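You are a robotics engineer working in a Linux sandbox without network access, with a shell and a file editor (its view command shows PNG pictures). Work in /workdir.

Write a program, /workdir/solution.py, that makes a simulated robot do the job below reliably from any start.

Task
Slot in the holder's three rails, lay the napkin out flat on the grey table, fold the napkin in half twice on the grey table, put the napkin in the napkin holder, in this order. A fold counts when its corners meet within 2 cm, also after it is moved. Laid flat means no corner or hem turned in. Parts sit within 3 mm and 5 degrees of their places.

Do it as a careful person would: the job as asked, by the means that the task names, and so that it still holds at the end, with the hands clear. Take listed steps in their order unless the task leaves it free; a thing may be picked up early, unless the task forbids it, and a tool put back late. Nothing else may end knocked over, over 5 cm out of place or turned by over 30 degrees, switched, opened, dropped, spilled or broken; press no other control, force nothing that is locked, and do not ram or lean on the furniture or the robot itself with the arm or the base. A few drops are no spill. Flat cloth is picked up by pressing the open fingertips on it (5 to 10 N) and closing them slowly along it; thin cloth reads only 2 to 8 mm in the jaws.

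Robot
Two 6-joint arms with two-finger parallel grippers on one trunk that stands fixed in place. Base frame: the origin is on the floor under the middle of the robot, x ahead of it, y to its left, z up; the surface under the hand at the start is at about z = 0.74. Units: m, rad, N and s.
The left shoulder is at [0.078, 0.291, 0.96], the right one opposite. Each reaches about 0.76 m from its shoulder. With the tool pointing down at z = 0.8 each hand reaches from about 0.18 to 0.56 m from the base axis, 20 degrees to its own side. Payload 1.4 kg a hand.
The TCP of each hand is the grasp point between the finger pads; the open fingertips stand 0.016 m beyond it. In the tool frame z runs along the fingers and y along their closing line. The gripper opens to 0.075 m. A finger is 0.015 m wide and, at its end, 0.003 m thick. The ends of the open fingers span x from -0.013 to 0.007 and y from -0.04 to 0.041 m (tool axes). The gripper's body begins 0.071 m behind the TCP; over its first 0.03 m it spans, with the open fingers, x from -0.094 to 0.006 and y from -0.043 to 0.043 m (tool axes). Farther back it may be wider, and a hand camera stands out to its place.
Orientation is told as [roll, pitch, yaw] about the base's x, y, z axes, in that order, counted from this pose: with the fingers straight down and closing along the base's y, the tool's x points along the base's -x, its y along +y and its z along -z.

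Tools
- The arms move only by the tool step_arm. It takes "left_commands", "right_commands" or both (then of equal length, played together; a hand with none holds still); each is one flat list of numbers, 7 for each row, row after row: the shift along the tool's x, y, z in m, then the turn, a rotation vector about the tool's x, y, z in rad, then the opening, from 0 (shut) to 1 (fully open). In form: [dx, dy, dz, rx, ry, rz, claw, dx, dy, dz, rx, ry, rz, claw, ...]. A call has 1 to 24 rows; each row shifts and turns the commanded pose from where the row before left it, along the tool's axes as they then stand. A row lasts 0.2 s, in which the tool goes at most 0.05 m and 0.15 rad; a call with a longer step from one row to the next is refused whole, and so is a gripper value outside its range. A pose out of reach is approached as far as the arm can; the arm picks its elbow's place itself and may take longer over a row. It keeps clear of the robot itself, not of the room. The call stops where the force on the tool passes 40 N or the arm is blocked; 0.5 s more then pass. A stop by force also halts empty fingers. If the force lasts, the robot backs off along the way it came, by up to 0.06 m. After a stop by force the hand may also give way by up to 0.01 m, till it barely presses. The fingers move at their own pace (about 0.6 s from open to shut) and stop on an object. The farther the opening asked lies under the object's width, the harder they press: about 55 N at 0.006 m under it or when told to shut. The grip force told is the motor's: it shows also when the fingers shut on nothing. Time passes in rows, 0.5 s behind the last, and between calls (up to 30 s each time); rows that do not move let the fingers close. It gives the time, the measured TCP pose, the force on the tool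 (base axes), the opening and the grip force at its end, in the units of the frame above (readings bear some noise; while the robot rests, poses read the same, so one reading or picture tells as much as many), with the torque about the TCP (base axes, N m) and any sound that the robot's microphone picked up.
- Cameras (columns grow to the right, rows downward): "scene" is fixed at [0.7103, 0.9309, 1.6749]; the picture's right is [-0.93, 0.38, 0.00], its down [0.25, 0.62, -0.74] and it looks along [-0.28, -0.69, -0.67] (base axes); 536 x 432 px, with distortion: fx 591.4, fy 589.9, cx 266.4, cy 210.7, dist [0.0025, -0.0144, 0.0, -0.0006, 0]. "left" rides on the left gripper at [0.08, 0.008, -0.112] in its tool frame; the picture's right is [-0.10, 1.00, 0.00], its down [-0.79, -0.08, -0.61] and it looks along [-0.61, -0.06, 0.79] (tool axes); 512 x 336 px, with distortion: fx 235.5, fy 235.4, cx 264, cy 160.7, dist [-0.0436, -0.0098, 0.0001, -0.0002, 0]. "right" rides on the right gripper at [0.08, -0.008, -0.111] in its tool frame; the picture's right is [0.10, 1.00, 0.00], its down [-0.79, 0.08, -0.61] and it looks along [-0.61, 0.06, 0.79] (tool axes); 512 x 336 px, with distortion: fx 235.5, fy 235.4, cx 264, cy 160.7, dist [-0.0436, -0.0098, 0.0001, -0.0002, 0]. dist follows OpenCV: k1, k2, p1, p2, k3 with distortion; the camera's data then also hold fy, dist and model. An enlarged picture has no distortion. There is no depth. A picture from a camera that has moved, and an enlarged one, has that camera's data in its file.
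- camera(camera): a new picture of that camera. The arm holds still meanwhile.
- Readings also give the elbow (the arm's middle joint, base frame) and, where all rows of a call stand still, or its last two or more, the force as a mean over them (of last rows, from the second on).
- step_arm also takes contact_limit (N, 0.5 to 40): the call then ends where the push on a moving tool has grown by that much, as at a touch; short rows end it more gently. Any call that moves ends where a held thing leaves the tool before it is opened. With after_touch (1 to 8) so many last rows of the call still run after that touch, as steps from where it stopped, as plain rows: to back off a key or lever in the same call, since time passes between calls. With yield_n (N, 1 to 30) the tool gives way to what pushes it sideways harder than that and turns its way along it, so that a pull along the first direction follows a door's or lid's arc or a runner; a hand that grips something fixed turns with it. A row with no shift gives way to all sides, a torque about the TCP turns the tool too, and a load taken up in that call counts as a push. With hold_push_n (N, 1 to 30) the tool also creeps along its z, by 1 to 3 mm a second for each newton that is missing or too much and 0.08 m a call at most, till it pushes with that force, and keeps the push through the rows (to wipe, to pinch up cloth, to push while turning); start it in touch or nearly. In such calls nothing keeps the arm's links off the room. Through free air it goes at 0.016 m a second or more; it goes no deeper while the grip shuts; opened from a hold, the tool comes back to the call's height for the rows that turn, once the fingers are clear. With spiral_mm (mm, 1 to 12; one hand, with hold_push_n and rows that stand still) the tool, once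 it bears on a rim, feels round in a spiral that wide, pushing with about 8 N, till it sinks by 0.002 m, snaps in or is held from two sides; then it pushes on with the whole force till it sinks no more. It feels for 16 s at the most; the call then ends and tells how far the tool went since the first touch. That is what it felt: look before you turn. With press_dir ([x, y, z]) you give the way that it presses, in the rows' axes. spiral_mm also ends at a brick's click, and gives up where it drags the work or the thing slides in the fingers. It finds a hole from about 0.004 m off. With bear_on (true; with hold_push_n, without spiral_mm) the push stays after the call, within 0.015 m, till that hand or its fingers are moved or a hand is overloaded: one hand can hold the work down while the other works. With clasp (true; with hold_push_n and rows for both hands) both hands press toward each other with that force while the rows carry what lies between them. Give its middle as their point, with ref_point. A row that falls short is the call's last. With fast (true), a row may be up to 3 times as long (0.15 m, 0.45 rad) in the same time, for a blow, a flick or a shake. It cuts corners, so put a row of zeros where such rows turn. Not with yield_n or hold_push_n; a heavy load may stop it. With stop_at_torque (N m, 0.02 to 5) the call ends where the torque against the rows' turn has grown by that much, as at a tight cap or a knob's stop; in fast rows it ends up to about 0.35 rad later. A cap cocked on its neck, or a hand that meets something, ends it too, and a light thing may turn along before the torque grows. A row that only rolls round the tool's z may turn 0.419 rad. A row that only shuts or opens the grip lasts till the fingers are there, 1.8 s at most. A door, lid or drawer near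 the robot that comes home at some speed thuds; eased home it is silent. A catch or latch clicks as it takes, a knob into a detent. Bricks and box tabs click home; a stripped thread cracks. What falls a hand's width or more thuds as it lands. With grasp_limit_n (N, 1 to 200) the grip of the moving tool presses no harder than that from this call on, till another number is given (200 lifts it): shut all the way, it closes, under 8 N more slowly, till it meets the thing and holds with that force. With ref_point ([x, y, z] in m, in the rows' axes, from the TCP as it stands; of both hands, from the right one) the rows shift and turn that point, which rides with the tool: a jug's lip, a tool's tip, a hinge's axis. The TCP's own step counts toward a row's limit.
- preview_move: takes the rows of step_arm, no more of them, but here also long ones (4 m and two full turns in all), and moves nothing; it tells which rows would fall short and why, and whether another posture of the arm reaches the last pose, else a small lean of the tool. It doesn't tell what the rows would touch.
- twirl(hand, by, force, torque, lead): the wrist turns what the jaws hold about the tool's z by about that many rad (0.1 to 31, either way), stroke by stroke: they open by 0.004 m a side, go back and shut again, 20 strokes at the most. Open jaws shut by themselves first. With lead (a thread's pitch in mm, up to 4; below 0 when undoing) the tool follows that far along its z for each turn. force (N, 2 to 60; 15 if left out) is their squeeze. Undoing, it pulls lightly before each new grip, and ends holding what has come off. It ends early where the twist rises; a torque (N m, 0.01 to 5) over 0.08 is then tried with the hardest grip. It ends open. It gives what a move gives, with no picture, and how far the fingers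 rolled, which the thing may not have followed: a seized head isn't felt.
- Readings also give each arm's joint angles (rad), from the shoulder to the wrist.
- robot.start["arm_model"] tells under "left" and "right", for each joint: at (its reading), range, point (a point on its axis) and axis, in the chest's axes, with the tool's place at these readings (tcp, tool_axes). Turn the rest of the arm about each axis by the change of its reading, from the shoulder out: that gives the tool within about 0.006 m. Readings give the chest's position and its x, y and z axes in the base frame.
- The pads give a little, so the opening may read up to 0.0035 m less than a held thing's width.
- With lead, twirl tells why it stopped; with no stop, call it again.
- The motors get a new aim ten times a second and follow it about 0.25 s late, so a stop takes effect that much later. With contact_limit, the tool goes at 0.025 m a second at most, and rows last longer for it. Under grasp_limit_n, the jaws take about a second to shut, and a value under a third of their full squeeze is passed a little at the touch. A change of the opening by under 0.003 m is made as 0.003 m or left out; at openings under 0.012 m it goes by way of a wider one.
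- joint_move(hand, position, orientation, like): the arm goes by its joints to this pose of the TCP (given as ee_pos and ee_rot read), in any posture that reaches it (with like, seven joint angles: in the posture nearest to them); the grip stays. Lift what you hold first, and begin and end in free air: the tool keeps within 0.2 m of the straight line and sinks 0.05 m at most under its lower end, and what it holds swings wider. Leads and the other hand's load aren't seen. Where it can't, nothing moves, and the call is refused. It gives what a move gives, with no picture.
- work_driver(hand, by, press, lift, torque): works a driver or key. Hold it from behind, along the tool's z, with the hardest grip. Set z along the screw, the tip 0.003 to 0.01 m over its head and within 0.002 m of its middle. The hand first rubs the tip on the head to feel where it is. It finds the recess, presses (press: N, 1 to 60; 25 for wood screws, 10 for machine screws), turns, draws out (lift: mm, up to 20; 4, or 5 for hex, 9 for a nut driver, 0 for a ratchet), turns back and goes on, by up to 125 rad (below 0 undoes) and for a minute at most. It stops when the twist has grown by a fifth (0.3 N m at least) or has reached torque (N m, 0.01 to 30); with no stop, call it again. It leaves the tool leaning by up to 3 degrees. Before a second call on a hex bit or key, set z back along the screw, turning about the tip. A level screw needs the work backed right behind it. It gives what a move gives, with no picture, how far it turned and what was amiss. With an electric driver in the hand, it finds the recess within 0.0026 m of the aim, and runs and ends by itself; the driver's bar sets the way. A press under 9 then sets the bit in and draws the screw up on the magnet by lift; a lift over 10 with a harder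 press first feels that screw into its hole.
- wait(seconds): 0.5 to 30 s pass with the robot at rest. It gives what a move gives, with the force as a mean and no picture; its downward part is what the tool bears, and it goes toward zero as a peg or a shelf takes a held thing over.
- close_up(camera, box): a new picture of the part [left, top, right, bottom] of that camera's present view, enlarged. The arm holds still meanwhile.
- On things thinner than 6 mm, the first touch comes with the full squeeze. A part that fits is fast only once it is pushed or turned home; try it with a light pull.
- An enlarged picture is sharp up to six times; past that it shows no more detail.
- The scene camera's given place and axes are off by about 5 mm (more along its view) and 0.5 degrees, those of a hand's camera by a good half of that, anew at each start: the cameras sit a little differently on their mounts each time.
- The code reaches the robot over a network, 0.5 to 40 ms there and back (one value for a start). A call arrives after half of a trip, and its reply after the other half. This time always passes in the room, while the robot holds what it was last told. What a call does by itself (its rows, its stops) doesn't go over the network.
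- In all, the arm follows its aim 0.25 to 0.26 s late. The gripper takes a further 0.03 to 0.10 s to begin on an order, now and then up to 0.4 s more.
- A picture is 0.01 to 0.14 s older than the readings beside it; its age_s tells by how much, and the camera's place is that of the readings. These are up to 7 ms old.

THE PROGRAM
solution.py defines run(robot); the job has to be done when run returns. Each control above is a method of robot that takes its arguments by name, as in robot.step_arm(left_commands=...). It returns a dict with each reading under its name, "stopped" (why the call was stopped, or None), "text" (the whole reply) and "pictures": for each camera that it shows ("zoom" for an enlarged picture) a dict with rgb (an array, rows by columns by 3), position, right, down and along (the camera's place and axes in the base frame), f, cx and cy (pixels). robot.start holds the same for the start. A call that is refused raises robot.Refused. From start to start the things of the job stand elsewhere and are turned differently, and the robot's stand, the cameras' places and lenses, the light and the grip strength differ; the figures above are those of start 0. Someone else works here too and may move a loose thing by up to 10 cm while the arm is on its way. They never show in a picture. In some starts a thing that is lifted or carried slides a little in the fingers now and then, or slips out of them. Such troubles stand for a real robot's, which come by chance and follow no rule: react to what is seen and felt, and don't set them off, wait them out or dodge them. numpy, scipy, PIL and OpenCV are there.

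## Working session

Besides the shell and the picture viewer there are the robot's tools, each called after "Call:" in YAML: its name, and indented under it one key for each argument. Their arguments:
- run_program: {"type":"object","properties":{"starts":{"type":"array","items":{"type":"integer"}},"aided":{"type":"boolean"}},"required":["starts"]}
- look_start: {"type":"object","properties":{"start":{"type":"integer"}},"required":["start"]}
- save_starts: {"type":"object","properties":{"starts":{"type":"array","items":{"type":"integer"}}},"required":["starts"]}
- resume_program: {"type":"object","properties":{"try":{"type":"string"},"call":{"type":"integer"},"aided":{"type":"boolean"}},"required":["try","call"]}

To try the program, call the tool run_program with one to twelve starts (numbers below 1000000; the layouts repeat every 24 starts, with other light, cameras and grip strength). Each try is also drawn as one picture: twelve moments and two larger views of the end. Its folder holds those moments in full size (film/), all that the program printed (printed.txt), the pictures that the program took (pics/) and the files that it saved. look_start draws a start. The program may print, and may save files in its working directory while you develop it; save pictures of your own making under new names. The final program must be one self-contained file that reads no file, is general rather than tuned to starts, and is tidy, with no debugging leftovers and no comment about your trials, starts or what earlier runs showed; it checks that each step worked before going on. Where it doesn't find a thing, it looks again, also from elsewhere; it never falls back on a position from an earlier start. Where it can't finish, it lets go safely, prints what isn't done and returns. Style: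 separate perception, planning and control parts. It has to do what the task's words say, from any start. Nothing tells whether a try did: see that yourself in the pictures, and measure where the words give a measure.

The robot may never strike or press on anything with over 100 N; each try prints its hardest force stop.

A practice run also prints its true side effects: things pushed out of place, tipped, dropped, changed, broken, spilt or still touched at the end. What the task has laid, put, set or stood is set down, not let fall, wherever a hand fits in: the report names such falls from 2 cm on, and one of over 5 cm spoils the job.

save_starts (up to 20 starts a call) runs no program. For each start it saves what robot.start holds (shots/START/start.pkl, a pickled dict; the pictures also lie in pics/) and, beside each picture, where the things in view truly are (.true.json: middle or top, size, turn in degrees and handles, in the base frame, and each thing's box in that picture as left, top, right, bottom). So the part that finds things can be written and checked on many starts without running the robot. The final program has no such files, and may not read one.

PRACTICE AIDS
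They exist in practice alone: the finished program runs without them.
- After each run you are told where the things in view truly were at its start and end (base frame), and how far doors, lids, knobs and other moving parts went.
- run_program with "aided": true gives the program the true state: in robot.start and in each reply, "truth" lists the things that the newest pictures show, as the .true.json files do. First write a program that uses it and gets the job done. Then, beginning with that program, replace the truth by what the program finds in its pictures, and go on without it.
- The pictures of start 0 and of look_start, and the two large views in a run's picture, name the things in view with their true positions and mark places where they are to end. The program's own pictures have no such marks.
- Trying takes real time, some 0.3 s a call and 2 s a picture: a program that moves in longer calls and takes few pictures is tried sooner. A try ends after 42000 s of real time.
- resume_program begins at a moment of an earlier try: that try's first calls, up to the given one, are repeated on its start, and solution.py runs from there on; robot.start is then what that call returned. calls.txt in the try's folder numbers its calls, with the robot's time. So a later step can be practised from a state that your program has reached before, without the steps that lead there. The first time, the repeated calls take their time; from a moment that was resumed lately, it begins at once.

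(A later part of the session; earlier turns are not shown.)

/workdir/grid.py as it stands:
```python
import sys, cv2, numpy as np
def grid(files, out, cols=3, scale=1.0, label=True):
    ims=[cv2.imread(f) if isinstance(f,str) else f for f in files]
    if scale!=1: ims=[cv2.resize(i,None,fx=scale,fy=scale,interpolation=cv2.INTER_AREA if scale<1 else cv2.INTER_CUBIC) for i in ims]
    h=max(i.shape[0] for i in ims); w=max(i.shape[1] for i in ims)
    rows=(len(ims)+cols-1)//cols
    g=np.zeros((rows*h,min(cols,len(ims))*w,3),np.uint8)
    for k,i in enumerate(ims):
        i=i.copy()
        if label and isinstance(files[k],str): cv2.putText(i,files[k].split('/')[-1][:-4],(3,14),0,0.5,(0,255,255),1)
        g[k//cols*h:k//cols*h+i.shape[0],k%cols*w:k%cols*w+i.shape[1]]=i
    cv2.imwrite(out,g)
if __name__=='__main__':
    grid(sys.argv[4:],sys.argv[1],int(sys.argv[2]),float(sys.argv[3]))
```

Call:
run_program:
  starts: [18]

```text
start 18: the program ran to its end; ended at 31 s after 39 calls; force stops 0; side effects: none; picture: runs/005_start18/film.png
truly, at the start (base frame, m): rhinestone rail middle [0.264, 0.147, 0.752], turned 85.0 degrees; rhinestone rail middle [0.327, 0.24, 0.752], turned 79.0 degrees; rhinestone rail middle [0.381, 0.214, 0.752], turned -87.0 degrees; napkin middle [0.459, -0.144, 0.755], its own corners [[0.508, -0.11, 0.741], [0.546, -0.179, 0.751], [0.445, -0.303, 0.741], [0.383, -0.04, 0.741]], 37% lying open; grey table top [0.595, -0.07, 0.74], turned -90.0 degrees; napkin holder top [0.54, 0.205, 0.748], turned -90.0 degrees; napkin holder middle [0.54, 0.205, 0.766], turned -90.0 degrees; little drawer middle [0.344, 0.455, 0.755], turned -90.0 degrees; little drawer middle [0.499, 0.415, 0.755], turned -90.0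 degrees
truly, at the end (base frame, m): rhinestone rail middle [0.264, 0.147, 0.752], turned 85.0 degrees; rhinestone rail middle [0.327, 0.24, 0.752], turned 79.0 degrees; rhinestone rail middle [0.381, 0.214, 0.752], turned -87.0 degrees; napkin middle [0.459, -0.144, 0.755], its own corners [[0.508, -0.11, 0.741], [0.546, -0.179, 0.751], [0.445, -0.303, 0.741], [0.383, -0.04, 0.741]], 37% lying open; grey table top [0.595, -0.07, 0.74], turned -90.0 degrees; napkin holder top [0.54, 0.205, 0.748], turned -90.0 degrees; napkin holder middle [0.54, 0.205, 0.766], turned -90.0 degrees; little drawer middle [0.499, 0.415, 0.755], turned -90.0 degrees; little drawer middle [0.344, 0.455, 0.755], turned -90.0 degrees; chest top middle [0.505, 0.558, 0.755], turned -90.0 degrees; little drawer middle [0.344, 0.58, 0.755], turned -90.0 degrees
 0.024, 0.0] [1.6, -2.3, -1.2] None []
y 2mm t 11.5 real 0.64 [0.2933, 0.1647, 0.967] [-0.003, 0.021, 0.0] [3.3, -2.9, -0.2] None []
y -2mm t 12.2 real 0.93 [0.2934, 0.1648, 0.967] [-0.003, 0.021, -0.002] [1.5, -2.0, -1.2] None []
y -2mm t 12.9 real 1.05 [0.2931, 0.1642, 0.9666] [-0.003, 0.021, -0.004] [1.1, -0.2, -1.6] None []
y -2mm t 13.6 real 0.65 [0.2926, 0.1637, 0.9666] [-0.003, 0.021, -0.005] [1.7, -0.4, -1.6] None []
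y -2mm t 14.3 real 0.63 [0.2925, 0.1637, 0.9669] [-0.003, 0.022, -0.005] [-0.2, 2.1, -2.5] None []
y -2mm t 15.0 real 0.69 [0.2913, 0.1621, 0.9671] [-0.004, 0.023, -0.009] [-0.8, 2.3, -2.2] None []
x 2mm t 15.8 real 0.55 [0.2933, 0.161, 0.9683] [-0.007, 0.016, -0.007] [-1.8, 1.7, -2.9] None []
x 2mm t 16.5 real 0.93 [0.2947, 0.1607, 0.9698] [-0.009, 0.01, -0.007] [-3.8, 2.5, -2.8] None []
x 2mm t 17.2 real 0.66 [0.2959, 0.1602, 0.9713] [-0.01, 0.006, -0.007] [-4.0, 2.5, -2.8] None []
x 2mm t 17.9 real 0.69 [0.2988, 0.1594, 0.9723] [-0.012, 0.001, -0.005] [-5.4, 2.2, -2.2] None []
x 2mm t 18.6 real 0.82 [0.2999, 0.1589, 0.9725] [-0.012, 0.001, -0.005] [-5.0, 2.2, -2.3] None []
wait t 21.1 real 2.48 [0.3001, 0.1591, 0.9727] [-0.012, 0.003, -0.004] [-5.4, 1.6, -2.6] None []
long t 26.4 real 6.40 [0.4223, 0.252, 0.9729] [-0.007, -0.007, 0.002] [-7.5, 0.4, -4.4] None []
wait t 29.0 real 2.20 [0.4216, 0.2521, 0.9732] [-0.007, -0.003, 0.0] [-8.2, 0.3, -3.4] None []
zero t 29.7 real 0.61 [0.4216, 0.2521, 0.9732] [-0.007, -0.003, 0.0] [-8.3, 0.0, -3.5] None []
zero t 30.4 real 0.78 [0.4216, 0.2521, 0.9732] [-0.007, -0.003, 0.0] [-8.0, -0.2, -2.7] None []
zero t 31.1 real 0.69 [0.4216, 0.2521, 0.9732] [-0.007, -0.003, 0.0] [-7.8, 0.0, -3.0] None []
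{'stopped': None, 'text': 'left hand would fall short: row 3, 4, 5, 6, 7, 8, 9, 10, 11, 12, 13, 14, 15, 16, 17, 18, 19, 20 (row 3: joint 4 at its end (1 is at the shoulder); short by 0.02 m and 0.0 rad; no clear posture reaches the last pose from here)', 'left hand would fall short': 'row 3, 4, 5, 6, 7, 8, 9, 10, 11, 12, 13, 14, 15, 16, 17, 18, 19, 20 (row 3: joint 4 at its end (1 is at the shoulder); short by 0.02 m and 0.0 rad; no clear posture reaches the last pose from here)', 'pictures': {}}
0.5907526016235352
0.6914036273956299
0.5855684280395508 (434, 536, 3) 2.16 times; it has an f, cx and cy of its own
0.5886216163635254 (434, 536, 3) 1.79 times; it has an f, cx and cy of its own
0.4473905563354492 (333, 512, 3) 1.59 times; it has an f, cx and cy of its own
-100 is not a number from 0 to 512
```

```bash
cd /workdir; d=$(ls -d runs/* | tail -1); echo $d; cat $d/printed.txt; ls $d/pics
```

```text
runs/005_start18
/workdir/runs/005_start18 True
zero t 0.7 real 0.64 [0.2931, 0.1593, 1.0224] [-0.011, 0.007, -0.005] [0.4, -1.0, 0.6] None []
zero t 1.5 real 0.67 [0.2931, 0.1593, 1.0224] [-0.011, 0.007, -0.005] [0.8, 0.4, 0.2] None []
zero t 2.2 real 0.72 [0.2931, 0.1593, 1.0224] [-0.011, 0.007, -0.005] [0.7, -0.9, -0.1] None []
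time_s: 2.2
left_ee_pos: [0.2931, 0.1593, 1.0224]
left_ee_rot: [-0.011, 0.007, -0.005]
left_wrist_force: [0.7, -0.9, -0.1]
left_mean force: [0.13, 0.07, -0.27]
left_torque: [0.01, -0.01, 0.02]
left_gripper_width: 0.0751
left_gripper_force: 0.2
left_joint angles: [0.464, 0.162, 0.0, 1.482, 1.499, 1.559, 0.459]
left_elbow: [0.116, 0.272, 1.221]
right_ee_pos: [0.3042, -0.1301, 0.9542]
right_ee_rot: [0.007, 0.007, 0.017]
right_wrist_force: [0.4, 0.4, 0.3]
right_mean force: [-0.03, 0.21, -0.07]
right_torque: [0.03, -0.03, 0.01]
right_gripper_width: 0.0751
right_gripper_force: 0.0
right_joint angles: [0.531, 0.246, 0.0, 1.651, 1.246, 1.562, 0.513]
right_elbow: [0.1331, -0.2573, 1.216]
left joints allow a turn about the tool's z of: [2.618, -1.571]
chest position: [0.0, 0.0001, 0.9601]
chest axes: [[1.0, 0.0, 0.0], [0.0, 1.0, 0.0], [0.0, 0.0, 1.0]]
dict_keys(['stopped', 'text', 'time_s', 'left_ee_pos', 'left_ee_rot', 'left_wrist_force', 'left_mean force', 'left_torque', 'left_gripper_width', 'left_gripper_force', 'left_joint angles', 'left_elbow', 'right_ee_pos', 'right_ee_rot', 'right_wrist_force', 'right_mean force', 'right_torque', 'right_gripper_width', 'right_gripper_force', 'right_joint angles', 'right_elbow', "left joints allow a turn about the tool's z of", 'chest position', 'chest axes', 'pictures'])
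down 2cm t 2.9 real 0.58 [0.2908, 0.1599, 1.0039] [-0.002, 0.026, -0.006] [3.3, -0.8, 2.0] None []
down 2cm t 3.6 real 0.67 [0.2901, 0.1601, 0.9822] [0.002, 0.031, -0.005] [3.5, -1.6, 2.3] None []
down 2cm t 4.3 real 0.66 [0.2903, 0.1602, 0.9625] [0.0, 0.03, -0.003] [2.3, -1.8, 1.1] None []
up 2mm t 5.0 real 0.57 [0.2931, 0.1591, 0.9619] [-0.005, 0.017, -0.003] [2.8, -1.7, -0.1] None []
up 2mm t 5.8 real 0.95 [0.2928, 0.1593, 0.962] [-0.005, 0.019, -0.004] [0.6, 0.2, -0.2] None []
up 2mm t 6.5 real 0.62 [0.292, 0.1594, 0.9621] [-0.004, 0.023, -0.004] [-0.5, 1.3, -2.4] None []
up 2mm t 7.2 real 0.62 [0.2913, 0.1596, 0.9636] [-0.002, 0.025, -0.005] [-0.9, 1.3, -2.7] None []
up 2mm t 7.9 real 0.62 [0.2908, 0.16, 0.9643] [0.0, 0.028, -0.005] [-1.8, 0.0, -2.4] None []
y 2mm t 8.6 real 0.56 [0.2912, 0.1605, 0.9655] [0.0, 0.026, -0.002] [-0.5, -0.9, -2.8] None []
y 2mm t 9.3 real 0.66 [0.2914, 0.1609, 0.9656] [0.0, 0.026, -0.002] [1.4, -2.0, -1.2] None []
y 2mm t 10.0 real 0.66 [0.2921, 0.1622, 0.9652] [0.0, 0.026, 0.0] [1.0, -1.3, -1.1] None []
y 2mm t 10.8 real 0.88 [0.293, 0.1639, 0.9658] [-0.002, 0.024, 0.0] [1.6, -2.3, -1.2] None []
y 2mm t 11.5 real 0.64 [0.2933, 0.1647, 0.967] [-0.003, 0.021, 0.0] [3.3, -2.9, -0.2] None []
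y -2mm t 12.2 real 0.93 [0.2934, 0.1648, 0.967] [-0.003, 0.021, -0.002] [1.5, -2.0, -1.2] None []
y -2mm t 12.9 real 1.05 [0.2931, 0.1642, 0.9666] [-0.003, 0.021, -0.004] [1.1, -0.2, -1.6] None []
y -2mm t 13.6 real 0.65 [0.2926, 0.1637, 0.9666] [-0.003, 0.021, -0.005] [1.7, -0.4, -1.6] None []
y -2mm t 14.3 real 0.63 [0.2925, 0.1637, 0.9669] [-0.003, 0.022, -0.005] [-0.2, 2.1, -2.5] None []
y -2mm t 15.0 real 0.69 [0.2913, 0.1621, 0.9671] [-0.004, 0.023, -0.009] [-0.8, 2.3, -2.2] None []
x 2mm t 15.8 real 0.55 [0.2933, 0.161, 0.9683] [-0.007, 0.016, -0.007] [-1.8, 1.7, -2.9] None []
x 2mm t 16.5 real 0.93 [0.2947, 0.1607, 0.9698] [-0.009, 0.01, -0.007] [-3.8, 2.5, -2.8] None []
x 2mm t 17.2 real 0.66 [0.2959, 0.1602, 0.9713] [-0.01, 0.006, -0.007] [-4.0, 2.5, -2.8] None []
x 2mm t 17.9 real 0.69 [0.2988, 0.1594, 0.9723] [-0.012, 0.001, -0.005] [-5.4, 2.2, -2.2] None []
x 2mm t 18.6 real 0.82 [0.2999, 0.1589, 0.9725] [-0.012, 0.001, -0.005] [-5.0, 2.2, -2.3] None []
wait t 21.1 real 2.48 [0.3001, 0.1591, 0.9727] [-0.012, 0.003, -0.004] [-5.4, 1.6, -2.6] None []
long t 26.4 real 6.40 [0.4223, 0.252, 0.9729] [-0.007, -0.007, 0.002] [-7.5, 0.4, -4.4] None []
wait t 29.0 real 2.20 [0.4216, 0.2521, 0.9732] [-0.007, -0.003, 0.0] [-8.2, 0.3, -3.4] None []
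zero t 29.7 real 0.61 [0.4216, 0.2521, 0.9732] [-0.007, -0.003, 0.0] [-8.3, 0.0, -3.5] None []
zero t 30.4 real 0.78 [0.4216, 0.2521, 0.9732] [-0.007, -0.003, 0.0] [-8.0, -0.2, -2.7] None []
zero t 31.1 real 0.69 [0.4216, 0.2521, 0.9732] [-0.007, -0.003, 0.0] [-7.8, 0.0, -3.0] None []
{'stopped': None, 'text': 'left hand would fall short: row 3, 4, 5, 6, 7, 8, 9, 10, 11, 12, 13, 14, 15, 16, 17, 18, 19, 20 (row 3: joint 4 at its end (1 is at the shoulder); short by 0.02 m and 0.0 rad; no clear posture reaches the last pose from here)', 'left hand would fall short': 'row 3, 4, 5, 6, 7, 8, 9, 10, 11, 12, 13, 14, 15, 16, 17, 18, 19, 20 (row 3: joint 4 at its end (1 is at the shoulder); short by 0.02 m and 0.0 rad; no clear posture reaches the last pose from here)', 'pictures': {}}
0.5907526016235352
0.6914036273956299
0.5855684280395508 (434, 536, 3) 2.16 times; it has an f, cx and cy of its own
0.5886216163635254 (434, 536, 3) 1.79 times; it has an f, cx and cy of its own
0.4473905563354492 (333, 512, 3) 1.59 times; it has an f, cx and cy of its own
-100 is not a number from 0 to 512
000_left.json
000_left.png
000_right.json
000_right.png
000_scene.json
000_scene.png
039_left.json
039_left.png
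040_scene.json
040_scene.png
041_zoom.json
041_zoom.png
042_zoom.json
042_zoom.png
043_zoom.json
043_zoom.png
```

```bash
cd /workdir; which gcc cc g++ clang tcc; python3 -m pip list 2>/dev/null; cat > parts/dev.py <<'EOF'
import time, pickle, os, sys, json
import numpy as np, cv2
from scipy.spatial.transform import Rotation
np.set_printoptions(precision=4, suppress=True, linewidth=170)
DOWN = np.diag([-1.0, 1.0, -1.0])
HANDS=('left','right')
def rot(v): return Rotation.from_rotvec(np.asarray(v,float)).as_matrix()
def rotvec(R): return Rotation.from_matrix(R).as_rotvec()
def from_rpy(r): return Rotation.from_euler('xyz', r).as_matrix() @ DOWN
def to_rpy(R): return Rotation.from_matrix(R @ DOWN).as_euler('xyz')
def unit(v): v=np.asarray(v,float); return v/np.linalg.norm(v)
def tool(yaw=0.0, lean=(0,0)):
    """fingers down, turned by yaw, then leaning toward horizontal direction lean by |lean|"""
    return rot([lean[1],-lean[0],0])@rot([0,0,yaw])@DOWN
def proj(p, X):
    d=np.array(X,float)-p['position']; z=d@p['along']
    x=(d@p['right'])/z; y=(d@p['down'])/z
    if 'dist' in p:
        k1,k2,p1,p2,_=p['dist']; r2=x*x+y*y; k=1+k1*r2+k2*r2*r2
        x,y=x*k+2*p1*x*y+p2*(r2+2*x*x), y*k+p1*(r2+2*y*y)+2*p2*x*y
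    return np.stack([p['cx']+p['f']*x, p['cy']+p.get('fy',p['f'])*y],-1)

class Kin:
    def __init__(s, model, chest):
        s.at=np.array(model['at']); s.range=np.array(model['range']); s.pt=np.array(model['point'])+chest
        s.ax=np.array(model['axis']); s.tcp=np.array(model['tcp'])+chest; s.R0=np.array(model['tool_axes']).T
        s.R0=Rotation.from_matrix(s.R0).as_matrix()
        s.j=[0,1,3,4,5,6]
    def fk(s,q,jac=False):
        R=np.eye(3); t=np.zeros(3); A=[];P=[]
        for i in s.j:
            A.append(R@s.ax[i]); P.append(R@s.pt[i]+t)
            Q=rot(unit(s.ax[i])*(q[i]-s.at[i])); t=R@(s.pt[i]-Q@s.pt[i])+t; R=R@Q
        p=R@s.tcp+t
        if jac:
            A=np.array(A); return p,R@s.R0,np.vstack([np.cross(A,p-np.array(P)).T,A.T])
        return p,R@s.R0
    def ik(s,p,R,q0):
        q=np.array(q0,float)
        for _ in range(40):
            a,B,J=s.fk(q,True); e=np.r_[p-a,rotvec(R@B.T)]
            if np.abs(e).max()<1e-6: break
            dq=np.linalg.solve(J.T@J+1e-5*np.eye(6),J.T@e)
            q[s.j]+=dq*min(1,0.4/np.abs(dq).max())
        return q,np.abs(e).max()

class Rig:
    def __init__(s,robot):
        s.robot=robot; s.r=robot.start; s.log=[]
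        s.cmd={h:s.pose(h) for h in HANDS}; s.grip={h:(1.0 if s.r[h+'_gripper_width']>0.07 else 0.0) for h in HANDS}
        s.truth=robot.start.get('truth'); s.pics=[]; s.t0=time.time()
        m=robot.start.get('arm_model')
        s.kin={h:Kin(m[h],np.array(s.r['chest position'])) for h in HANDS} if m else None
    def pose(s,h): return np.array(s.r[h+'_ee_pos']), from_rpy(s.r[h+'_ee_rot'])
    def thing(s,name): return [t for t in s.truth if t['name']==name]
    def path(s,ways,speed=0.03,turn=0.12,**kw):
        """ways: list of dicts hand -> (p,R,grip) with None = keep; optional 'n' rows"""
        hands=[h for h in HANDS if any(h in w for w in ways)]
        rows={h:[] for h in hands}; poses={h:[] for h in hands}
        cur={h:s.cmd[h] for h in hands}
        for w in ways:
            goal={}
            for h in hands:
                p,R,g=(tuple(w.get(h,()))+(None,)*3)[:3]
                if g is not None: s.grip[h]=g
                goal[h]=(cur[h][0] if p is None else np.array(p,float), cur[h][1] if R is None else R)
            n=max([w.get('n',1)]+[int(np.ceil(max(np.linalg.norm(goal[h][0]-cur[h][0])/w.get('speed',speed),np.linalg.norm(rotvec(cur[h][1].T@goal[h][1]))/turn)-1e-9)) for h in hands])
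            for h in hands:
                p,R=cur[h]; d=(goal[h][0]-p)/n; v=rotvec(R.T@goal[h][1])/n
                for i in range(n):
                    rows[h].append([*(R.T@d),*v,s.grip[h]]); p=p+d; R=R@rot(v); poses[h].append((p,R))
                cur[h]=goal[h]
        N=len(rows[hands[0]])
        for a in range(0,N,24):
            s.r=s.robot.step_arm(**{h+'_commands':[float(x) for r in rows[h][a:a+24] for x in r] for h in hands},**kw)
            for h in hands: s.cmd[h]=poses[h][min(a+24,N)-1]
            s.log.append(dict(cmd={h:s.cmd[h] for h in HANDS},r={k:v for k,v in s.r.items() if k!='pictures'},kw=kw))
            if s.r['stopped']:
                print('STOP',s.r['stopped'])
                for h in hands: s.cmd[h]=s.pose(h)
                return False
        return True
    def go(s,h,p=None,R=None,g=None,n=1,**kw): return s.path([{h:(p,R,g),'n':n}],**kw)
    def show(s,tag,h):
        p,R=s.pose(h); r=s.r
        print(f"{tag} t={r['time_s']} real={time.time()-s.t0:.0f} {h} p={p} lag={(s.cmd[h][0]-p)*1000} rlag={np.degrees(rotvec(s.cmd[h][1]@R.T))} F={r[h+'_wrist_force']} w={r[h+'_gripper_width']} gf={r[h+'_gripper_force']}")
    def pic(s,cam,box=None,tag=''):
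        q=s.robot.camera(camera=cam) if box is None else s.robot.close_up(camera=cam,box=[int(b) for b in box])
        p=q['pictures']['zoom' if box is not None else cam]
        if 'truth' in q: s.truth=q['truth']
        s.pics.append(dict(p,cam=cam,tag=tag,truth=q.get('truth'),r={k:v for k,v in s.r.items() if k not in('pictures','text')},cmd=dict(s.cmd)))
        return p
    def save(s): pickle.dump(dict(pics=s.pics,log=s.log,start={k:v for k,v in s.robot.start.items()}),open('data.pkl','wb'))
EOF
cat parts/dev.py > solution.py; cat >> solution.py <<'EOF'
def run(robot):
    g=Rig(robot)
    H=np.array([t for t in g.thing('napkin holder') if 'top' in t][0]['top'])
    N=np.array(g.thing('napkin')[0]['centre'])
    g.path([{'right':([N[0]-0.05,N[1],0.98],tool(0)),'left':([H[0]-0.2,H[1],0.98],tool(0))}],speed=0.045)
    g.pic('right'); g.pic('right',[150,0,380,150]); g.pic('right',[220,40,306,96])
    g.path([{'right':([0.25,-0.4,0.98],tool(0))}],speed=0.045)
    for dx,dy,z,yaw,lean in [(-0.14,0,0.98,0,0),(-0.1,0,1.0,0,-0.1),(-0.08,-0.115,0.84,0,0),(-0.08,0.115,0.84,0,0),(-0.1,0.05,0.95,-1.5,0),(-0.1,0,0.95,-0.7,0),(-0.1,0,0.95,0.7,0),(-0.1,-0.05,0.95,1.5,0),(-0.2,0,1.0,0,0.3),(-0.25,0,0.95,0,0.4),(-0.25,0.1,0.9,0,0.4),(-0.25,-0.1,0.9,0,0.4),(0.0,0,0.9,0,0.1),(0.08,0.03,0.83,-1.57,0.3)]:
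        g.go('left',[H[0]+dx,H[1]+dy,z],tool(yaw,(lean,0)),speed=0.045,turn=0.15); g.show('view','left')
        p=g.pic('left')
        if z==0.84:
            c=proj(p,H+[-0.11,dy,0.02]); c=np.clip(c,[60,40],[452,296]); g.pic('left',[c[0]-60,c[1]-39,c[0]+60,c[1]+39])
    g.go('left',g=0,n=3); g.pic('left')
    g.save()
EOF
```

```text
which: no gcc in (/usr/local/sbin:/usr/local/bin:/usr/sbin:/usr/bin:/sbin:/bin)
which: no cc in (/usr/local/sbin:/usr/local/bin:/usr/sbin:/usr/bin:/sbin:/bin)
which: no g++ in (/usr/local/sbin:/usr/local/bin:/usr/sbin:/usr/bin:/sbin:/bin)
which: no clang in (/usr/local/sbin:/usr/local/bin:/usr/sbin:/usr/bin:/sbin:/bin)
which: no tcc in (/usr/local/sbin:/usr/local/bin:/usr/sbin:/usr/bin:/sbin:/bin)
```

Call:
run_program:
  starts: [7,13,18,3]
  aided: true

```text
start 7: the program ran to its end; ended at 29 s after 37 calls; force stops 0; side effects: none; picture: runs/006_start7/film.png
truly, at the start (base frame, m): rhinestone rail middle [0.203, 0.166, 0.752], turned -91.0 degrees; rhinestone rail middle [0.236, 0.188, 0.752], turned -92.0 degrees; rhinestone rail middle [0.274, 0.16, 0.752], turned -93.0 degrees; napkin middle [0.356, -0.144, 0.757], its own corners [[0.411, -0.12, 0.741], [0.461, -0.184, 0.754], [0.333, -0.252, 0.746], [0.279, -0.039, 0.741]], 34% lying open; grey table top [0.495, -0.07, 0.74], turned -90.0 degrees; napkin holder top [0.44, 0.205, 0.748], turned -90.0 degrees; napkin holder middle [0.44, 0.205, 0.766], turned -90.0 degrees; little drawer middle [0.399, 0.415, 0.755], turned -90.0 degrees; little drawer middle [0.244, 0.455, 0.755], turned -90.0 degrees; chest top middle [0.405, 0.558, 0.755], turned -90.0 degrees; red tape gun middle [0.349, -0.576, 0.769], turned 10.0 degrees; little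 drawer middle [0.244, 0.58, 0.755], turned -90.0 degrees
truly, at the end (base frame, m): rhinestone rail middle [0.203, 0.166, 0.752], turned -91.0 degrees; rhinestone rail middle [0.236, 0.188, 0.752], turned -92.0 degrees; rhinestone rail middle [0.274, 0.16, 0.752], turned -93.0 degrees; napkin middle [0.356, -0.144, 0.757], its own corners [[0.411, -0.12, 0.741], [0.461, -0.184, 0.754], [0.333, -0.252, 0.746], [0.279, -0.039, 0.741]], 34% lying open; grey table top [0.495, -0.07, 0.74], turned -90.0 degrees; napkin holder top [0.44, 0.205, 0.748], turned -90.0 degrees; napkin holder middle [0.44, 0.205, 0.766], turned -90.0 degrees; little drawer middle [0.399, 0.415, 0.755], turned -90.0 degrees; red tape gun middle [0.349, -0.576, 0.769], turned 10.0 degrees; little drawer middle [0.244, 0.455, 0.755], turned -90.0 degrees; chest leaflet middle [0.644, 0.58, 0.873], turned -90.0 degrees; brown carton left bottom flap middle [0.258, -0.765, 0.748], turned to 0.0 degrees (shut 90.0, open 0.0); brown carton left wall middle [0.345, -0.765, 0.748], turned to 2.0 degrees (shut 90.0, open 0.0)
truly, parts that move: brown carton left bottom flap turns from 90 (shut) to 0 (open) degrees: 0 at the start, 0 to 0 on the way, 0 at the end; brown carton left wall turns from 90 (shut) to 0 (open) degrees: 2 at the start, 2 to 2 on the way, 2 at the end
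view t=3.9 real=6 left p=[0.2967 0.206  0.9796] lag=[ 3.3 -1.   0.4] rlag=[-0.5736  0.1112 -0.6881] F=[-3.8, 0.1, -2.3] w=0.0751 gf=0.1
view t=4.6 real=7 left p=[0.349  0.2039 0.9976] lag=[-9.   1.1  2.4] rlag=[-0.1384  3.4369 -0.7939] F=[-2.7, 0.5, -2.0] w=0.0751 gf=0.1
view t=6.1 real=10 left p=[0.358 0.092 0.848] lag=[ 2. -2. -8.] rlag=[ 0.5084 -0.6929  1.2001] F=[-0.7, 0.5, 1.5] w=0.0751 gf=0.1
view t=7.9 real=14 left p=[0.3585 0.319  0.8359] lag=[1.5 1.  4.1] rlag=[ 0.1368 -1.201  -2.1211] F=[5.1, 0.6, -0.2] w=0.0751 gf=0.1
view t=10.5 real=17 left p=[0.3376 0.2548 0.9419] lag=[2.4 0.2 8.1] rlag=[-0.0824 -0.9857 -2.3505] F=[0.3, 0.1, -2.6] w=0.0751 gf=0.0
view t=12.2 real=20 left p=[0.3404 0.2068 0.9503] lag=[-0.4 -1.8 -0.3] rlag=[0.6028 0.6907 2.0053] F=[-4.8, 2.9, -2.3] w=0.0751 gf=0.0
view t=14.8 real=25 left p=[0.3414 0.2025 0.9483] lag=[-1.4  2.5  1.7] rlag=[ 0.2662 -0.5966  1.6052] F=[3.9, -1.1, 1.2] w=0.0751 gf=0.1
view t=16.6 real=27 left p=[0.3397 0.1551 0.9489] lag=[ 0.3 -0.1  1.1] rlag=[ 0.1092 -0.7003  2.2355] F=[4.8, -1.4, 2.4] w=0.0751 gf=0.1
view t=19.3 real=31 left p=[0.2425 0.201  1.0021] lag=[-2.5  4.  -2.1] rlag=[ 1.0398  0.0234 -2.2565] F=[2.3, -0.9, 1.7] w=0.0751 gf=0.0
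view t=20.2 real=34 left p=[0.184  0.207  0.9515] lag=[ 6.  -2.  -1.5] rlag=[-0.6749 -1.9933  1.8631] F=[0.8, -0.5, 1.2] w=0.0751 gf=0.0
view t=21.4 real=35 left p=[0.1899 0.2377 0.9371] lag=[  0.1  67.3 -37.1] rlag=[-0.4767  0.3982 -0.89  ] F=[0.1, -2.5, 2.7] w=0.0751 gf=0.1
view t=22.9 real=38 left p=[0.1861 0.0414 0.9311] lag=[  3.9  63.6 -31.1] rlag=[-0.2748 -0.9138  1.151 ] F=[0.2, 4.3, -1.7] w=0.0751 gf=0.0
view t=24.6 real=41 left p=[0.4486 0.1374 0.9365] lag=[ -8.6  67.6 -36.5] rlag=[ 0.0565  3.2675 -1.9901] F=[-4.7, 2.1, -1.6] w=0.0751 gf=0.1
view t=27.4 real=45 left p=[0.5146 0.1676 0.8588] lag=[  5.4  67.4 -28.8] rlag=[ 0.0114 -1.2606 -2.179 ] F=[4.8, -2.5, 0.7] w=0.0751 gf=0.1

start 13: the program ran to its end; ended at 30 s after 37 calls; force stops 0; side effects: none; picture: runs/006_start13/film.png
truly, at the start (base frame, m): rhinestone rail middle [0.24, 0.177, 0.752], turned -90.0 degrees; rhinestone rail middle [0.28, 0.152, 0.752], turned -97.0 degrees; rhinestone rail middle [0.328, 0.134, 0.752], turned -90.0 degrees; napkin middle [0.487, -0.246, 0.756], its own corners [[0.535, -0.216, 0.741], [0.566, -0.258, 0.759], [0.491, -0.382, 0.741], [0.373, -0.174, 0.741]], 33% lying open; grey table top [0.545, -0.12, 0.74], turned -90.0 degrees; napkin holder top [0.49, 0.155, 0.748], turned -90.0 degrees; napkin holder middle [0.49, 0.155, 0.766], turned -90.0 degrees; little drawer middle [0.294, 0.405, 0.755], turned -90.0 degrees; little drawer middle [0.449, 0.365, 0.755], turned -90.0 degrees
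truly, at the end (base frame, m): rhinestone rail middle [0.24, 0.177, 0.752], turned -90.0 degrees; rhinestone rail middle [0.28, 0.152, 0.752], turned -97.0 degrees; rhinestone rail middle [0.328, 0.134, 0.752], turned -90.0 degrees; napkin middle [0.487, -0.246, 0.756], its own corners [[0.535, -0.216, 0.741], [0.566, -0.258, 0.759], [0.491, -0.382, 0.741], [0.373, -0.174, 0.741]], 33% lying open; grey table top [0.545, -0.12, 0.74], turned -90.0 degrees; napkin holder top [0.49, 0.155, 0.748], turned -90.0 degrees; napkin holder middle [0.49, 0.155, 0.766], turned -90.0 degrees; little drawer middle [0.449, 0.365, 0.755], turned -90.0 degrees; red tape gun middle [0.399, -0.626, 0.769], turned 10.0 degrees; little drawer middle [0.294, 0.405, 0.755], turned -90.0 degrees; chest top middle [0.455, 0.508, 0.755], turned -90.0 degrees; chest leaflet middle [0.694, 0.53, 0.873], turned -90.0 degrees
view t=4.5 real=7 left p=[0.3506 0.1537 0.9811] lag=[-0.6  1.3 -1.1] rlag=[ 0.2209  1.3765 -0.6848] F=[-4.4, 0.9, -2.8] w=0.0749 gf=0.0
view t=5.2 real=8 left p=[0.3754 0.1538 0.9917] lag=[14.6  1.2  8.3] rlag=[-0.1303  4.5259 -0.3939] F=[-5.4, 2.0, -3.2] w=0.0749 gf=0.1
view t=6.7 real=11 left p=[0.3914 0.0457 0.8376] lag=[18.6 -5.7  2.4] rlag=[0.0064 0.9167 0.8021] F=[-4.4, 2.4, 0.0] w=0.0749 gf=0.0
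view t=8.5 real=14 left p=[0.398  0.2722 0.8257] lag=[12.  -2.2 14.3] rlag=[-0.7043  1.0779 -1.7826] F=[6.0, -1.3, -0.7] w=0.0749 gf=0.1
view t=11.1 real=18 left p=[0.3731 0.2062 0.9324] lag=[16.9 -1.2 17.6] rlag=[ 0.1277  1.738  -2.4105] F=[0.3, 0.2, -1.2] w=0.0749 gf=0.1
view t=12.8 real=21 left p=[0.3754 0.1578 0.9426] lag=[14.6 -2.8  7.4] rlag=[0.6945 2.97   2.0858] F=[-5.0, 4.4, -1.9] w=0.0749 gf=0.0
view t=15.3 real=25 left p=[0.3737 0.1541 0.9381] lag=[16.3  0.9 11.9] rlag=[-0.2172  1.3688  2.7   ] F=[5.5, -2.0, 1.6] w=0.0749 gf=0.0
view t=17.0 real=27 left p=[0.374  0.1048 0.9365] lag=[16.   0.2 13.5] rlag=[-0.1651  1.3385  2.3523] F=[6.5, -2.5, 1.2] w=0.0749 gf=0.1
view t=19.8 real=32 left p=[0.2727 0.1529 0.9878] lag=[17.3  2.1 12.2] rlag=[ 0.8354  1.7369 -2.1222] F=[3.5, -1.6, 1.9] w=0.0749 gf=0.0
view t=20.7 real=34 left p=[0.2184 0.1575 0.9341] lag=[21.6 -2.5 15.9] rlag=[-1.3774 -0.203   1.5998] F=[2.2, -0.7, 1.7] w=0.0749 gf=0.1
view t=21.9 real=36 left p=[0.225  0.2215 0.9032] lag=[15.  33.5 -3.2] rlag=[-0.3769  2.4048 -0.6795] F=[1.6, -3.5, 1.9] w=0.0749 gf=0.0
view t=23.5 real=39 left p=[0.2256 0.0184 0.8985] lag=[14.4 36.6  1.5] rlag=[1.2696 2.3988 1.2494] F=[-0.9, 3.4, -0.5] w=0.0749 gf=0.1
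view t=25.2 real=42 left p=[0.4866 0.1211 0.9126] lag=[  3.4  33.9 -12.6] rlag=[ 0.4077  6.1957 -1.8098] F=[-6.4, 2.9, -1.6] w=0.0749 gf=0.1
view t=27.9 real=45 left p=[0.554  0.1526 0.8406] lag=[ 16.   32.4 -10.6] rlag=[-0.0418  1.4319 -2.1793] F=[4.1, -2.7, 0.1] w=0.0749 gf=0.0

start 18: the program ran to its end; ended at 29 s after 37 calls; force stops 0; side effects: none; picture: runs/006_start18/film.png
truly, at the start (base frame, m): rhinestone rail middle [0.264, 0.147, 0.752], turned 85.0 degrees; rhinestone rail middle [0.327, 0.24, 0.752], turned 79.0 degrees; rhinestone rail middle [0.381, 0.214, 0.752], turned -87.0 degrees; napkin middle [0.459, -0.144, 0.755], its own corners [[0.508, -0.11, 0.741], [0.546, -0.179, 0.751], [0.445, -0.303, 0.741], [0.383, -0.04, 0.741]], 37% lying open; grey table top [0.595, -0.07, 0.74], turned -90.0 degrees; napkin holder top [0.54, 0.205, 0.748], turned -90.0 degrees; napkin holder middle [0.54, 0.205, 0.766], turned -90.0 degrees; little drawer middle [0.344, 0.455, 0.755], turned -90.0 degrees; little drawer middle [0.499, 0.415, 0.755], turned -90.0 degrees
truly, at the end (base frame, m): rhinestone rail middle [0.264, 0.147, 0.752], turned 85.0 degrees; rhinestone rail middle [0.327, 0.24, 0.752], turned 79.0 degrees; rhinestone rail middle [0.381, 0.214, 0.752], turned -87.0 degrees; napkin middle [0.459, -0.144, 0.755], its own corners [[0.508, -0.11, 0.741], [0.546, -0.179, 0.751], [0.445, -0.303, 0.741], [0.383, -0.04, 0.741]], 37% lying open; grey table top [0.595, -0.07, 0.74], turned -90.0 degrees; napkin holder top [0.54, 0.205, 0.748], turned -90.0 degrees; napkin holder middle [0.54, 0.205, 0.766], turned -90.0 degrees; little drawer middle [0.499, 0.415, 0.755], turned -90.0 degrees; red tape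 gun middle [0.449, -0.576, 0.769], turned 10.0 degrees; little drawer middle [0.344, 0.455, 0.755], turned -90.0 degrees; chest top middle [0.505, 0.558, 0.755], turned -90.0 degrees; chest leaflet middle [0.743, 0.58, 0.873], turned -90.0 degrees; brown carton left bottom flap middle [0.358, -0.765, 0.748], turned to 0.0 degrees (shut 90.0, open 0.0)
truly, parts that move: brown carton left bottom flap turns from 90 (shut) to 0 (open) degrees: 0 at the start, 0 to 0 on the way, 0 at the end
view t=4.0 real=7 left p=[0.4023 0.2012 0.9797] lag=[-2.3  3.8  0.3] rlag=[ 0.7956  1.436  -0.5056] F=[-5.5, 1.1, -3.0] w=0.0751 gf=0.1
view t=4.8 real=8 left p=[0.4122 0.2006 0.9862] lag=[27.8  4.4 13.8] rlag=[ 0.2755  5.3291 -0.2443] F=[-9.1, 1.5, -3.8] w=0.0751 gf=0.1
view t=6.3 real=10 left p=[0.4381 0.0915 0.8341] lag=[21.9 -1.5  5.9] rlag=[0.5366 2.8036 0.8719] F=[-4.2, 2.1, 0.3] w=0.0751 gf=0.1
view t=8.1 real=13 left p=[0.4416 0.3205 0.8192] lag=[18.4 -0.5 20.8] rlag=[-0.8441  2.6225 -1.8516] F=[7.0, 0.4, -1.2] w=0.0751 gf=0.1
view t=10.6 real=18 left p=[0.4201 0.2541 0.9307] lag=[19.9  0.9 19.3] rlag=[ 0.7066  4.1516 -2.5585] F=[6.1, 0.0, 0.4] w=0.0751 gf=0.1
view t=12.4 real=20 left p=[0.4159 0.2071 0.9382] lag=[24.1 -2.1 11.8] rlag=[0.6893 4.7969 1.9106] F=[-5.2, 3.3, -2.7] w=0.0751 gf=0.1
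view t=14.9 real=24 left p=[0.4137 0.2037 0.93  ] lag=[26.3  1.3 20. ] rlag=[-0.1854  2.7914  2.6672] F=[5.6, -1.8, 0.7] w=0.0751 gf=0.0
view t=16.6 real=26 left p=[0.4142 0.1559 0.9304] lag=[25.8 -0.9 19.6] rlag=[0.0173 2.7028 2.3541] F=[7.0, -0.9, 0.8] w=0.0751 gf=0.1
view t=19.4 real=30 left p=[0.3124 0.2028 0.9784] lag=[27.6  2.2 21.6] rlag=[ 0.7892  3.2291 -2.5113] F=[4.0, -0.7, 2.6] w=0.0751 gf=0.1
view t=20.3 real=33 left p=[0.2582 0.2073 0.9242] lag=[31.8 -2.3 25.8] rlag=[-0.5141  0.9803  1.1475] F=[2.0, -0.6, 0.0] w=0.0751 gf=0.2
view t=21.2 real=35 left p=[0.2665 0.2568 0.8998] lag=[23.5 48.2  0.2] rlag=[-0.7157  3.143  -1.6836] F=[1.9, -3.2, 0.4] w=0.0751 gf=0.0
view t=22.8 real=37 left p=[0.2666 0.0539 0.8992] lag=[23.4 51.1  0.8] rlag=[1.2329 3.8845 1.6424] F=[-0.7, 4.0, -1.6] w=0.0751 gf=0.1
view t=24.7 real=40 left p=[0.5215 0.1586 0.9245] lag=[ 18.5  46.4 -24.5] rlag=[-0.1777  6.1292 -1.2196] F=[-10.9, 3.4, -3.5] w=0.0751 gf=0.0
view t=27.4 real=43 left p=[0.594  0.186  0.8364] lag=[26.  49.  -6.4] rlag=[-0.447   1.5956 -2.231 ] F=[9.6, -5.5, -1.4] w=0.0751 gf=0.1

start 3: the program ran to its end; ended at 29 s after 37 calls; force stops 0; side effects: none; picture: runs/006_start3/film.png
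truly, at the start (base frame, m): rhinestone rail middle [0.255, 0.262, 0.752], turned -94.0 degrees; rhinestone rail middle [0.207, 0.322, 0.752], turned 90.0 degrees; rhinestone rail middle [0.297, 0.345, 0.752], turned 89.0 degrees; napkin middle [0.425, -0.049, 0.754], its own corners [[0.468, -0.017, 0.741], [0.518, -0.084, 0.741], [0.451, -0.183, 0.741], [0.314, 0.034, 0.741]], 36% lying open; grey table top [0.545, 0.03, 0.74], turned -90.0 degrees; napkin holder top [0.49, 0.305, 0.748], turned -90.0 degrees; napkin holder middle [0.49, 0.305, 0.766], turned -90.0 degrees; little drawer middle [0.449, 0.515, 0.755], turned -90.0 degrees; little drawer middle [0.294, 0.555, 0.755], turned -90.0 degrees; little drawer middle [0.294, 0.68, 0.755], turned -90.0 degrees; chest top middle [0.455, 0.658, 0.755], turned -90.0 degrees
truly, at the end (base frame, m): rhinestone rail middle [0.255, 0.262, 0.752], turned -94.0 degrees; rhinestone rail middle [0.207, 0.322, 0.752], turned 90.0 degrees; rhinestone rail middle [0.297, 0.345, 0.752], turned 89.0 degrees; napkin middle [0.425, -0.049, 0.754], its own corners [[0.468, -0.017, 0.741], [0.518, -0.084, 0.741], [0.451, -0.183, 0.741], [0.314, 0.034, 0.741]], 36% lying open; grey table top [0.545, 0.03, 0.74], turned -90.0 degrees; napkin holder top [0.49, 0.305, 0.748], turned -90.0 degrees; napkin holder middle [0.49, 0.305, 0.766], turned -90.0 degrees; red tape gun middle [0.399, -0.476, 0.769], turned 10.0 degrees; little drawer middle [0.449, 0.515, 0.755], turned -90.0 degrees; brown carton left bottom flap middle [0.308, -0.665, 0.748], turned to 0.0 degrees (shut 90.0, open 0.0); brown carton front bottom flap middle [0.304, -0.69, 0.742], turned to 0.0 degrees (shut 90.0, open 0.0); brown carton left wall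 middle [0.395, -0.665, 0.748], turned to 2.0 degrees (shut 90.0, open 0.0); brown carton middle [0.395, -0.69, 0.742], turned -90.0 degrees; brown carton left top flap middle [0.483, -0.665, 0.748], turned to 0.0 degrees (shut 90.0, open 0.0); little drawer middle [0.294, 0.555, 0.755], turned -90.0 degrees; brown carton front top flap middle [0.487, -0.69, 0.742], turned to 0.0 degrees (shut 90.0, open 0.0)
truly, parts that move: brown carton left top flap turns from 90 (shut) to 0 (open) degrees: 0 at the start, 0 to 0 on the way, 0 at the end; brown carton front top flap turns from 90 (shut) to 0 (open) degrees: 0 at the start, 0 to 0 on the way, 0 at the end; brown carton left bottom flap turns from 90 (shut) to 0 (open) degrees: 0 at the start, 0 to 0 on the way, 0 at the end; brown carton left wall turns from 90 (shut) to 0 (open) degrees: 2 at the start, 2 to 2 on the way, 2 at the end; brown carton front bottom flap turns from 90 (shut) to 0 (open) degrees: 0 at the start, 0 to 0 on the way, 0 at the end
view t=4.3 real=8 left p=[0.3482 0.3042 0.9767] lag=[1.8 0.8 3.3] rlag=[-0.1146  0.7448 -0.0007] F=[-4.6, -0.5, -2.3] w=0.0749 gf=0.0
view t=5.1 real=10 left p=[0.3896 0.3036 0.99  ] lag=[ 0.4  1.4 10. ] rlag=[-0.1104  4.0108  0.122 ] F=[-5.2, -0.1, -2.7] w=0.0749 gf=0.0
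view t=6.6 real=12 left p=[0.4043 0.1878 0.8428] lag=[ 5.7  2.2 -2.8] rlag=[0.2911 0.3978 1.3188] F=[-0.1, 0.9, 1.3] w=0.0749 gf=0.0
view t=8.3 real=16 left p=[0.4047 0.4206 0.8422] lag=[ 5.3 -0.6 -2.2] rlag=[-0.9518  2.508  -1.6242] F=[-6.8, -1.1, 0.7] w=0.0749 gf=0.0
view t=10.8 real=20 left p=[0.388  0.3557 0.9442] lag=[ 2.  -0.7  5.8] rlag=[-0.0469  1.7222 -2.6371] F=[3.9, 0.7, 0.4] w=0.0749 gf=0.0
view t=12.5 real=24 left p=[0.3832 0.3065 0.9456] lag=[ 6.8 -1.5  4.4] rlag=[0.0874 1.7517 2.2213] F=[-6.3, 2.0, -1.9] w=0.0749 gf=0.1
view t=15.1 real=27 left p=[0.3843 0.3051 0.9439] lag=[ 5.7 -0.1  6.1] rlag=[-0.047   0.6979  2.523 ] F=[5.7, -0.5, -0.3] w=0.0749 gf=0.1
view t=16.9 real=30 left p=[0.3824 0.2578 0.9434] lag=[ 7.6 -2.8  6.6] rlag=[0.1236 0.1048 1.3177] F=[4.7, 1.6, 0.8] w=0.0749 gf=0.0
view t=19.6 real=35 left p=[0.286  0.3036 0.9976] lag=[4.  1.4 2.4] rlag=[-0.2953  1.3705 -1.9786] F=[3.1, -1.1, 2.6] w=0.0749 gf=0.1
view t=20.5 real=38 left p=[0.2311 0.3038 0.9495] lag=[8.9 1.2 0.5] rlag=[-0.367  -1.4335 -0.4953] F=[0.9, -2.6, 2.5] w=0.0749 gf=0.0
view t=21.2 real=39 left p=[0.238  0.304  0.9509] lag=[  2.  101.  -50.9] rlag=[-0.4752  0.1705 -0.5453] F=[2.1, -2.5, 2.6] w=0.0749 gf=0.1
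view t=22.7 real=42 left p=[0.2345 0.1073 0.9478] lag=[  5.5  97.7 -47.8] rlag=[-0.1725 -0.7418  2.054 ] F=[-0.9, 2.4, -2.6] w=0.0749 gf=0.0
view t=24.4 real=45 left p=[0.4982 0.204  0.9526] lag=[ -8.2 101.  -52.6] rlag=[-0.2169  4.2378 -1.2834] F=[-6.1, 1.1, -3.7] w=0.0749 gf=0.1
view t=27.1 real=48 left p=[0.5594 0.2351 0.868 ] lag=[ 10.6  99.9 -38. ] rlag=[-0.4905 -1.9582 -2.1876] F=[7.9, -2.6, 0.4] w=0.0749 gf=0.1
```

```bash
cd /workdir; ls runs; d=$(ls -d runs/*start7 | tail -1); cat $d/printed.txt; python3 grid.py view/a.png 3 1 $(ls $d/pics/*.png | tail -n +4 | head -12);  python3 grid.py view/b.png 3 1 $(ls $d/pics/*.png | tail -n +16)
```

```text
003_start12
003_start18
004_start18
005_start18
006_start13
006_start18
006_start3
006_start7
view t=3.9 real=6 left p=[0.2967 0.206  0.9796] lag=[ 3.3 -1.   0.4] rlag=[-0.5736  0.1112 -0.6881] F=[-3.8, 0.1, -2.3] w=0.0751 gf=0.1
view t=4.6 real=7 left p=[0.349  0.2039 0.9976] lag=[-9.   1.1  2.4] rlag=[-0.1384  3.4369 -0.7939] F=[-2.7, 0.5, -2.0] w=0.0751 gf=0.1
view t=6.1 real=10 left p=[0.358 0.092 0.848] lag=[ 2. -2. -8.] rlag=[ 0.5084 -0.6929  1.2001] F=[-0.7, 0.5, 1.5] w=0.0751 gf=0.1
view t=7.9 real=14 left p=[0.3585 0.319  0.8359] lag=[1.5 1.  4.1] rlag=[ 0.1368 -1.201  -2.1211] F=[5.1, 0.6, -0.2] w=0.0751 gf=0.1
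view t=10.5 real=17 left p=[0.3376 0.2548 0.9419] lag=[2.4 0.2 8.1] rlag=[-0.0824 -0.9857 -2.3505] F=[0.3, 0.1, -2.6] w=0.0751 gf=0.0
view t=12.2 real=20 left p=[0.3404 0.2068 0.9503] lag=[-0.4 -1.8 -0.3] rlag=[0.6028 0.6907 2.0053] F=[-4.8, 2.9, -2.3] w=0.0751 gf=0.0
view t=14.8 real=25 left p=[0.3414 0.2025 0.9483] lag=[-1.4  2.5  1.7] rlag=[ 0.2662 -0.5966  1.6052] F=[3.9, -1.1, 1.2] w=0.0751 gf=0.1
view t=16.6 real=27 left p=[0.3397 0.1551 0.9489] lag=[ 0.3 -0.1  1.1] rlag=[ 0.1092 -0.7003  2.2355] F=[4.8, -1.4, 2.4] w=0.0751 gf=0.1
view t=19.3 real=31 left p=[0.2425 0.201  1.0021] lag=[-2.5  4.  -2.1] rlag=[ 1.0398  0.0234 -2.2565] F=[2.3, -0.9, 1.7] w=0.0751 gf=0.0
view t=20.2 real=34 left p=[0.184  0.207  0.9515] lag=[ 6.  -2.  -1.5] rlag=[-0.6749 -1.9933  1.8631] F=[0.8, -0.5, 1.2] w=0.0751 gf=0.0
view t=21.4 real=35 left p=[0.1899 0.2377 0.9371] lag=[  0.1  67.3 -37.1] rlag=[-0.4767  0.3982 -0.89  ] F=[0.1, -2.5, 2.7] w=0.0751 gf=0.1
view t=22.9 real=38 left p=[0.1861 0.0414 0.9311] lag=[  3.9  63.6 -31.1] rlag=[-0.2748 -0.9138  1.151 ] F=[0.2, 4.3, -1.7] w=0.0751 gf=0.0
view t=24.6 real=41 left p=[0.4486 0.1374 0.9365] lag=[ -8.6  67.6 -36.5] rlag=[ 0.0565  3.2675 -1.9901] F=[-4.7, 2.1, -1.6] w=0.0751 gf=0.1
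view t=27.4 real=45 left p=[0.5146 0.1676 0.8588] lag=[  5.4  67.4 -28.8] rlag=[ 0.0114 -1.2606 -2.179 ] F=[4.8, -2.5, 0.7] w=0.0751 gf=0.1
```

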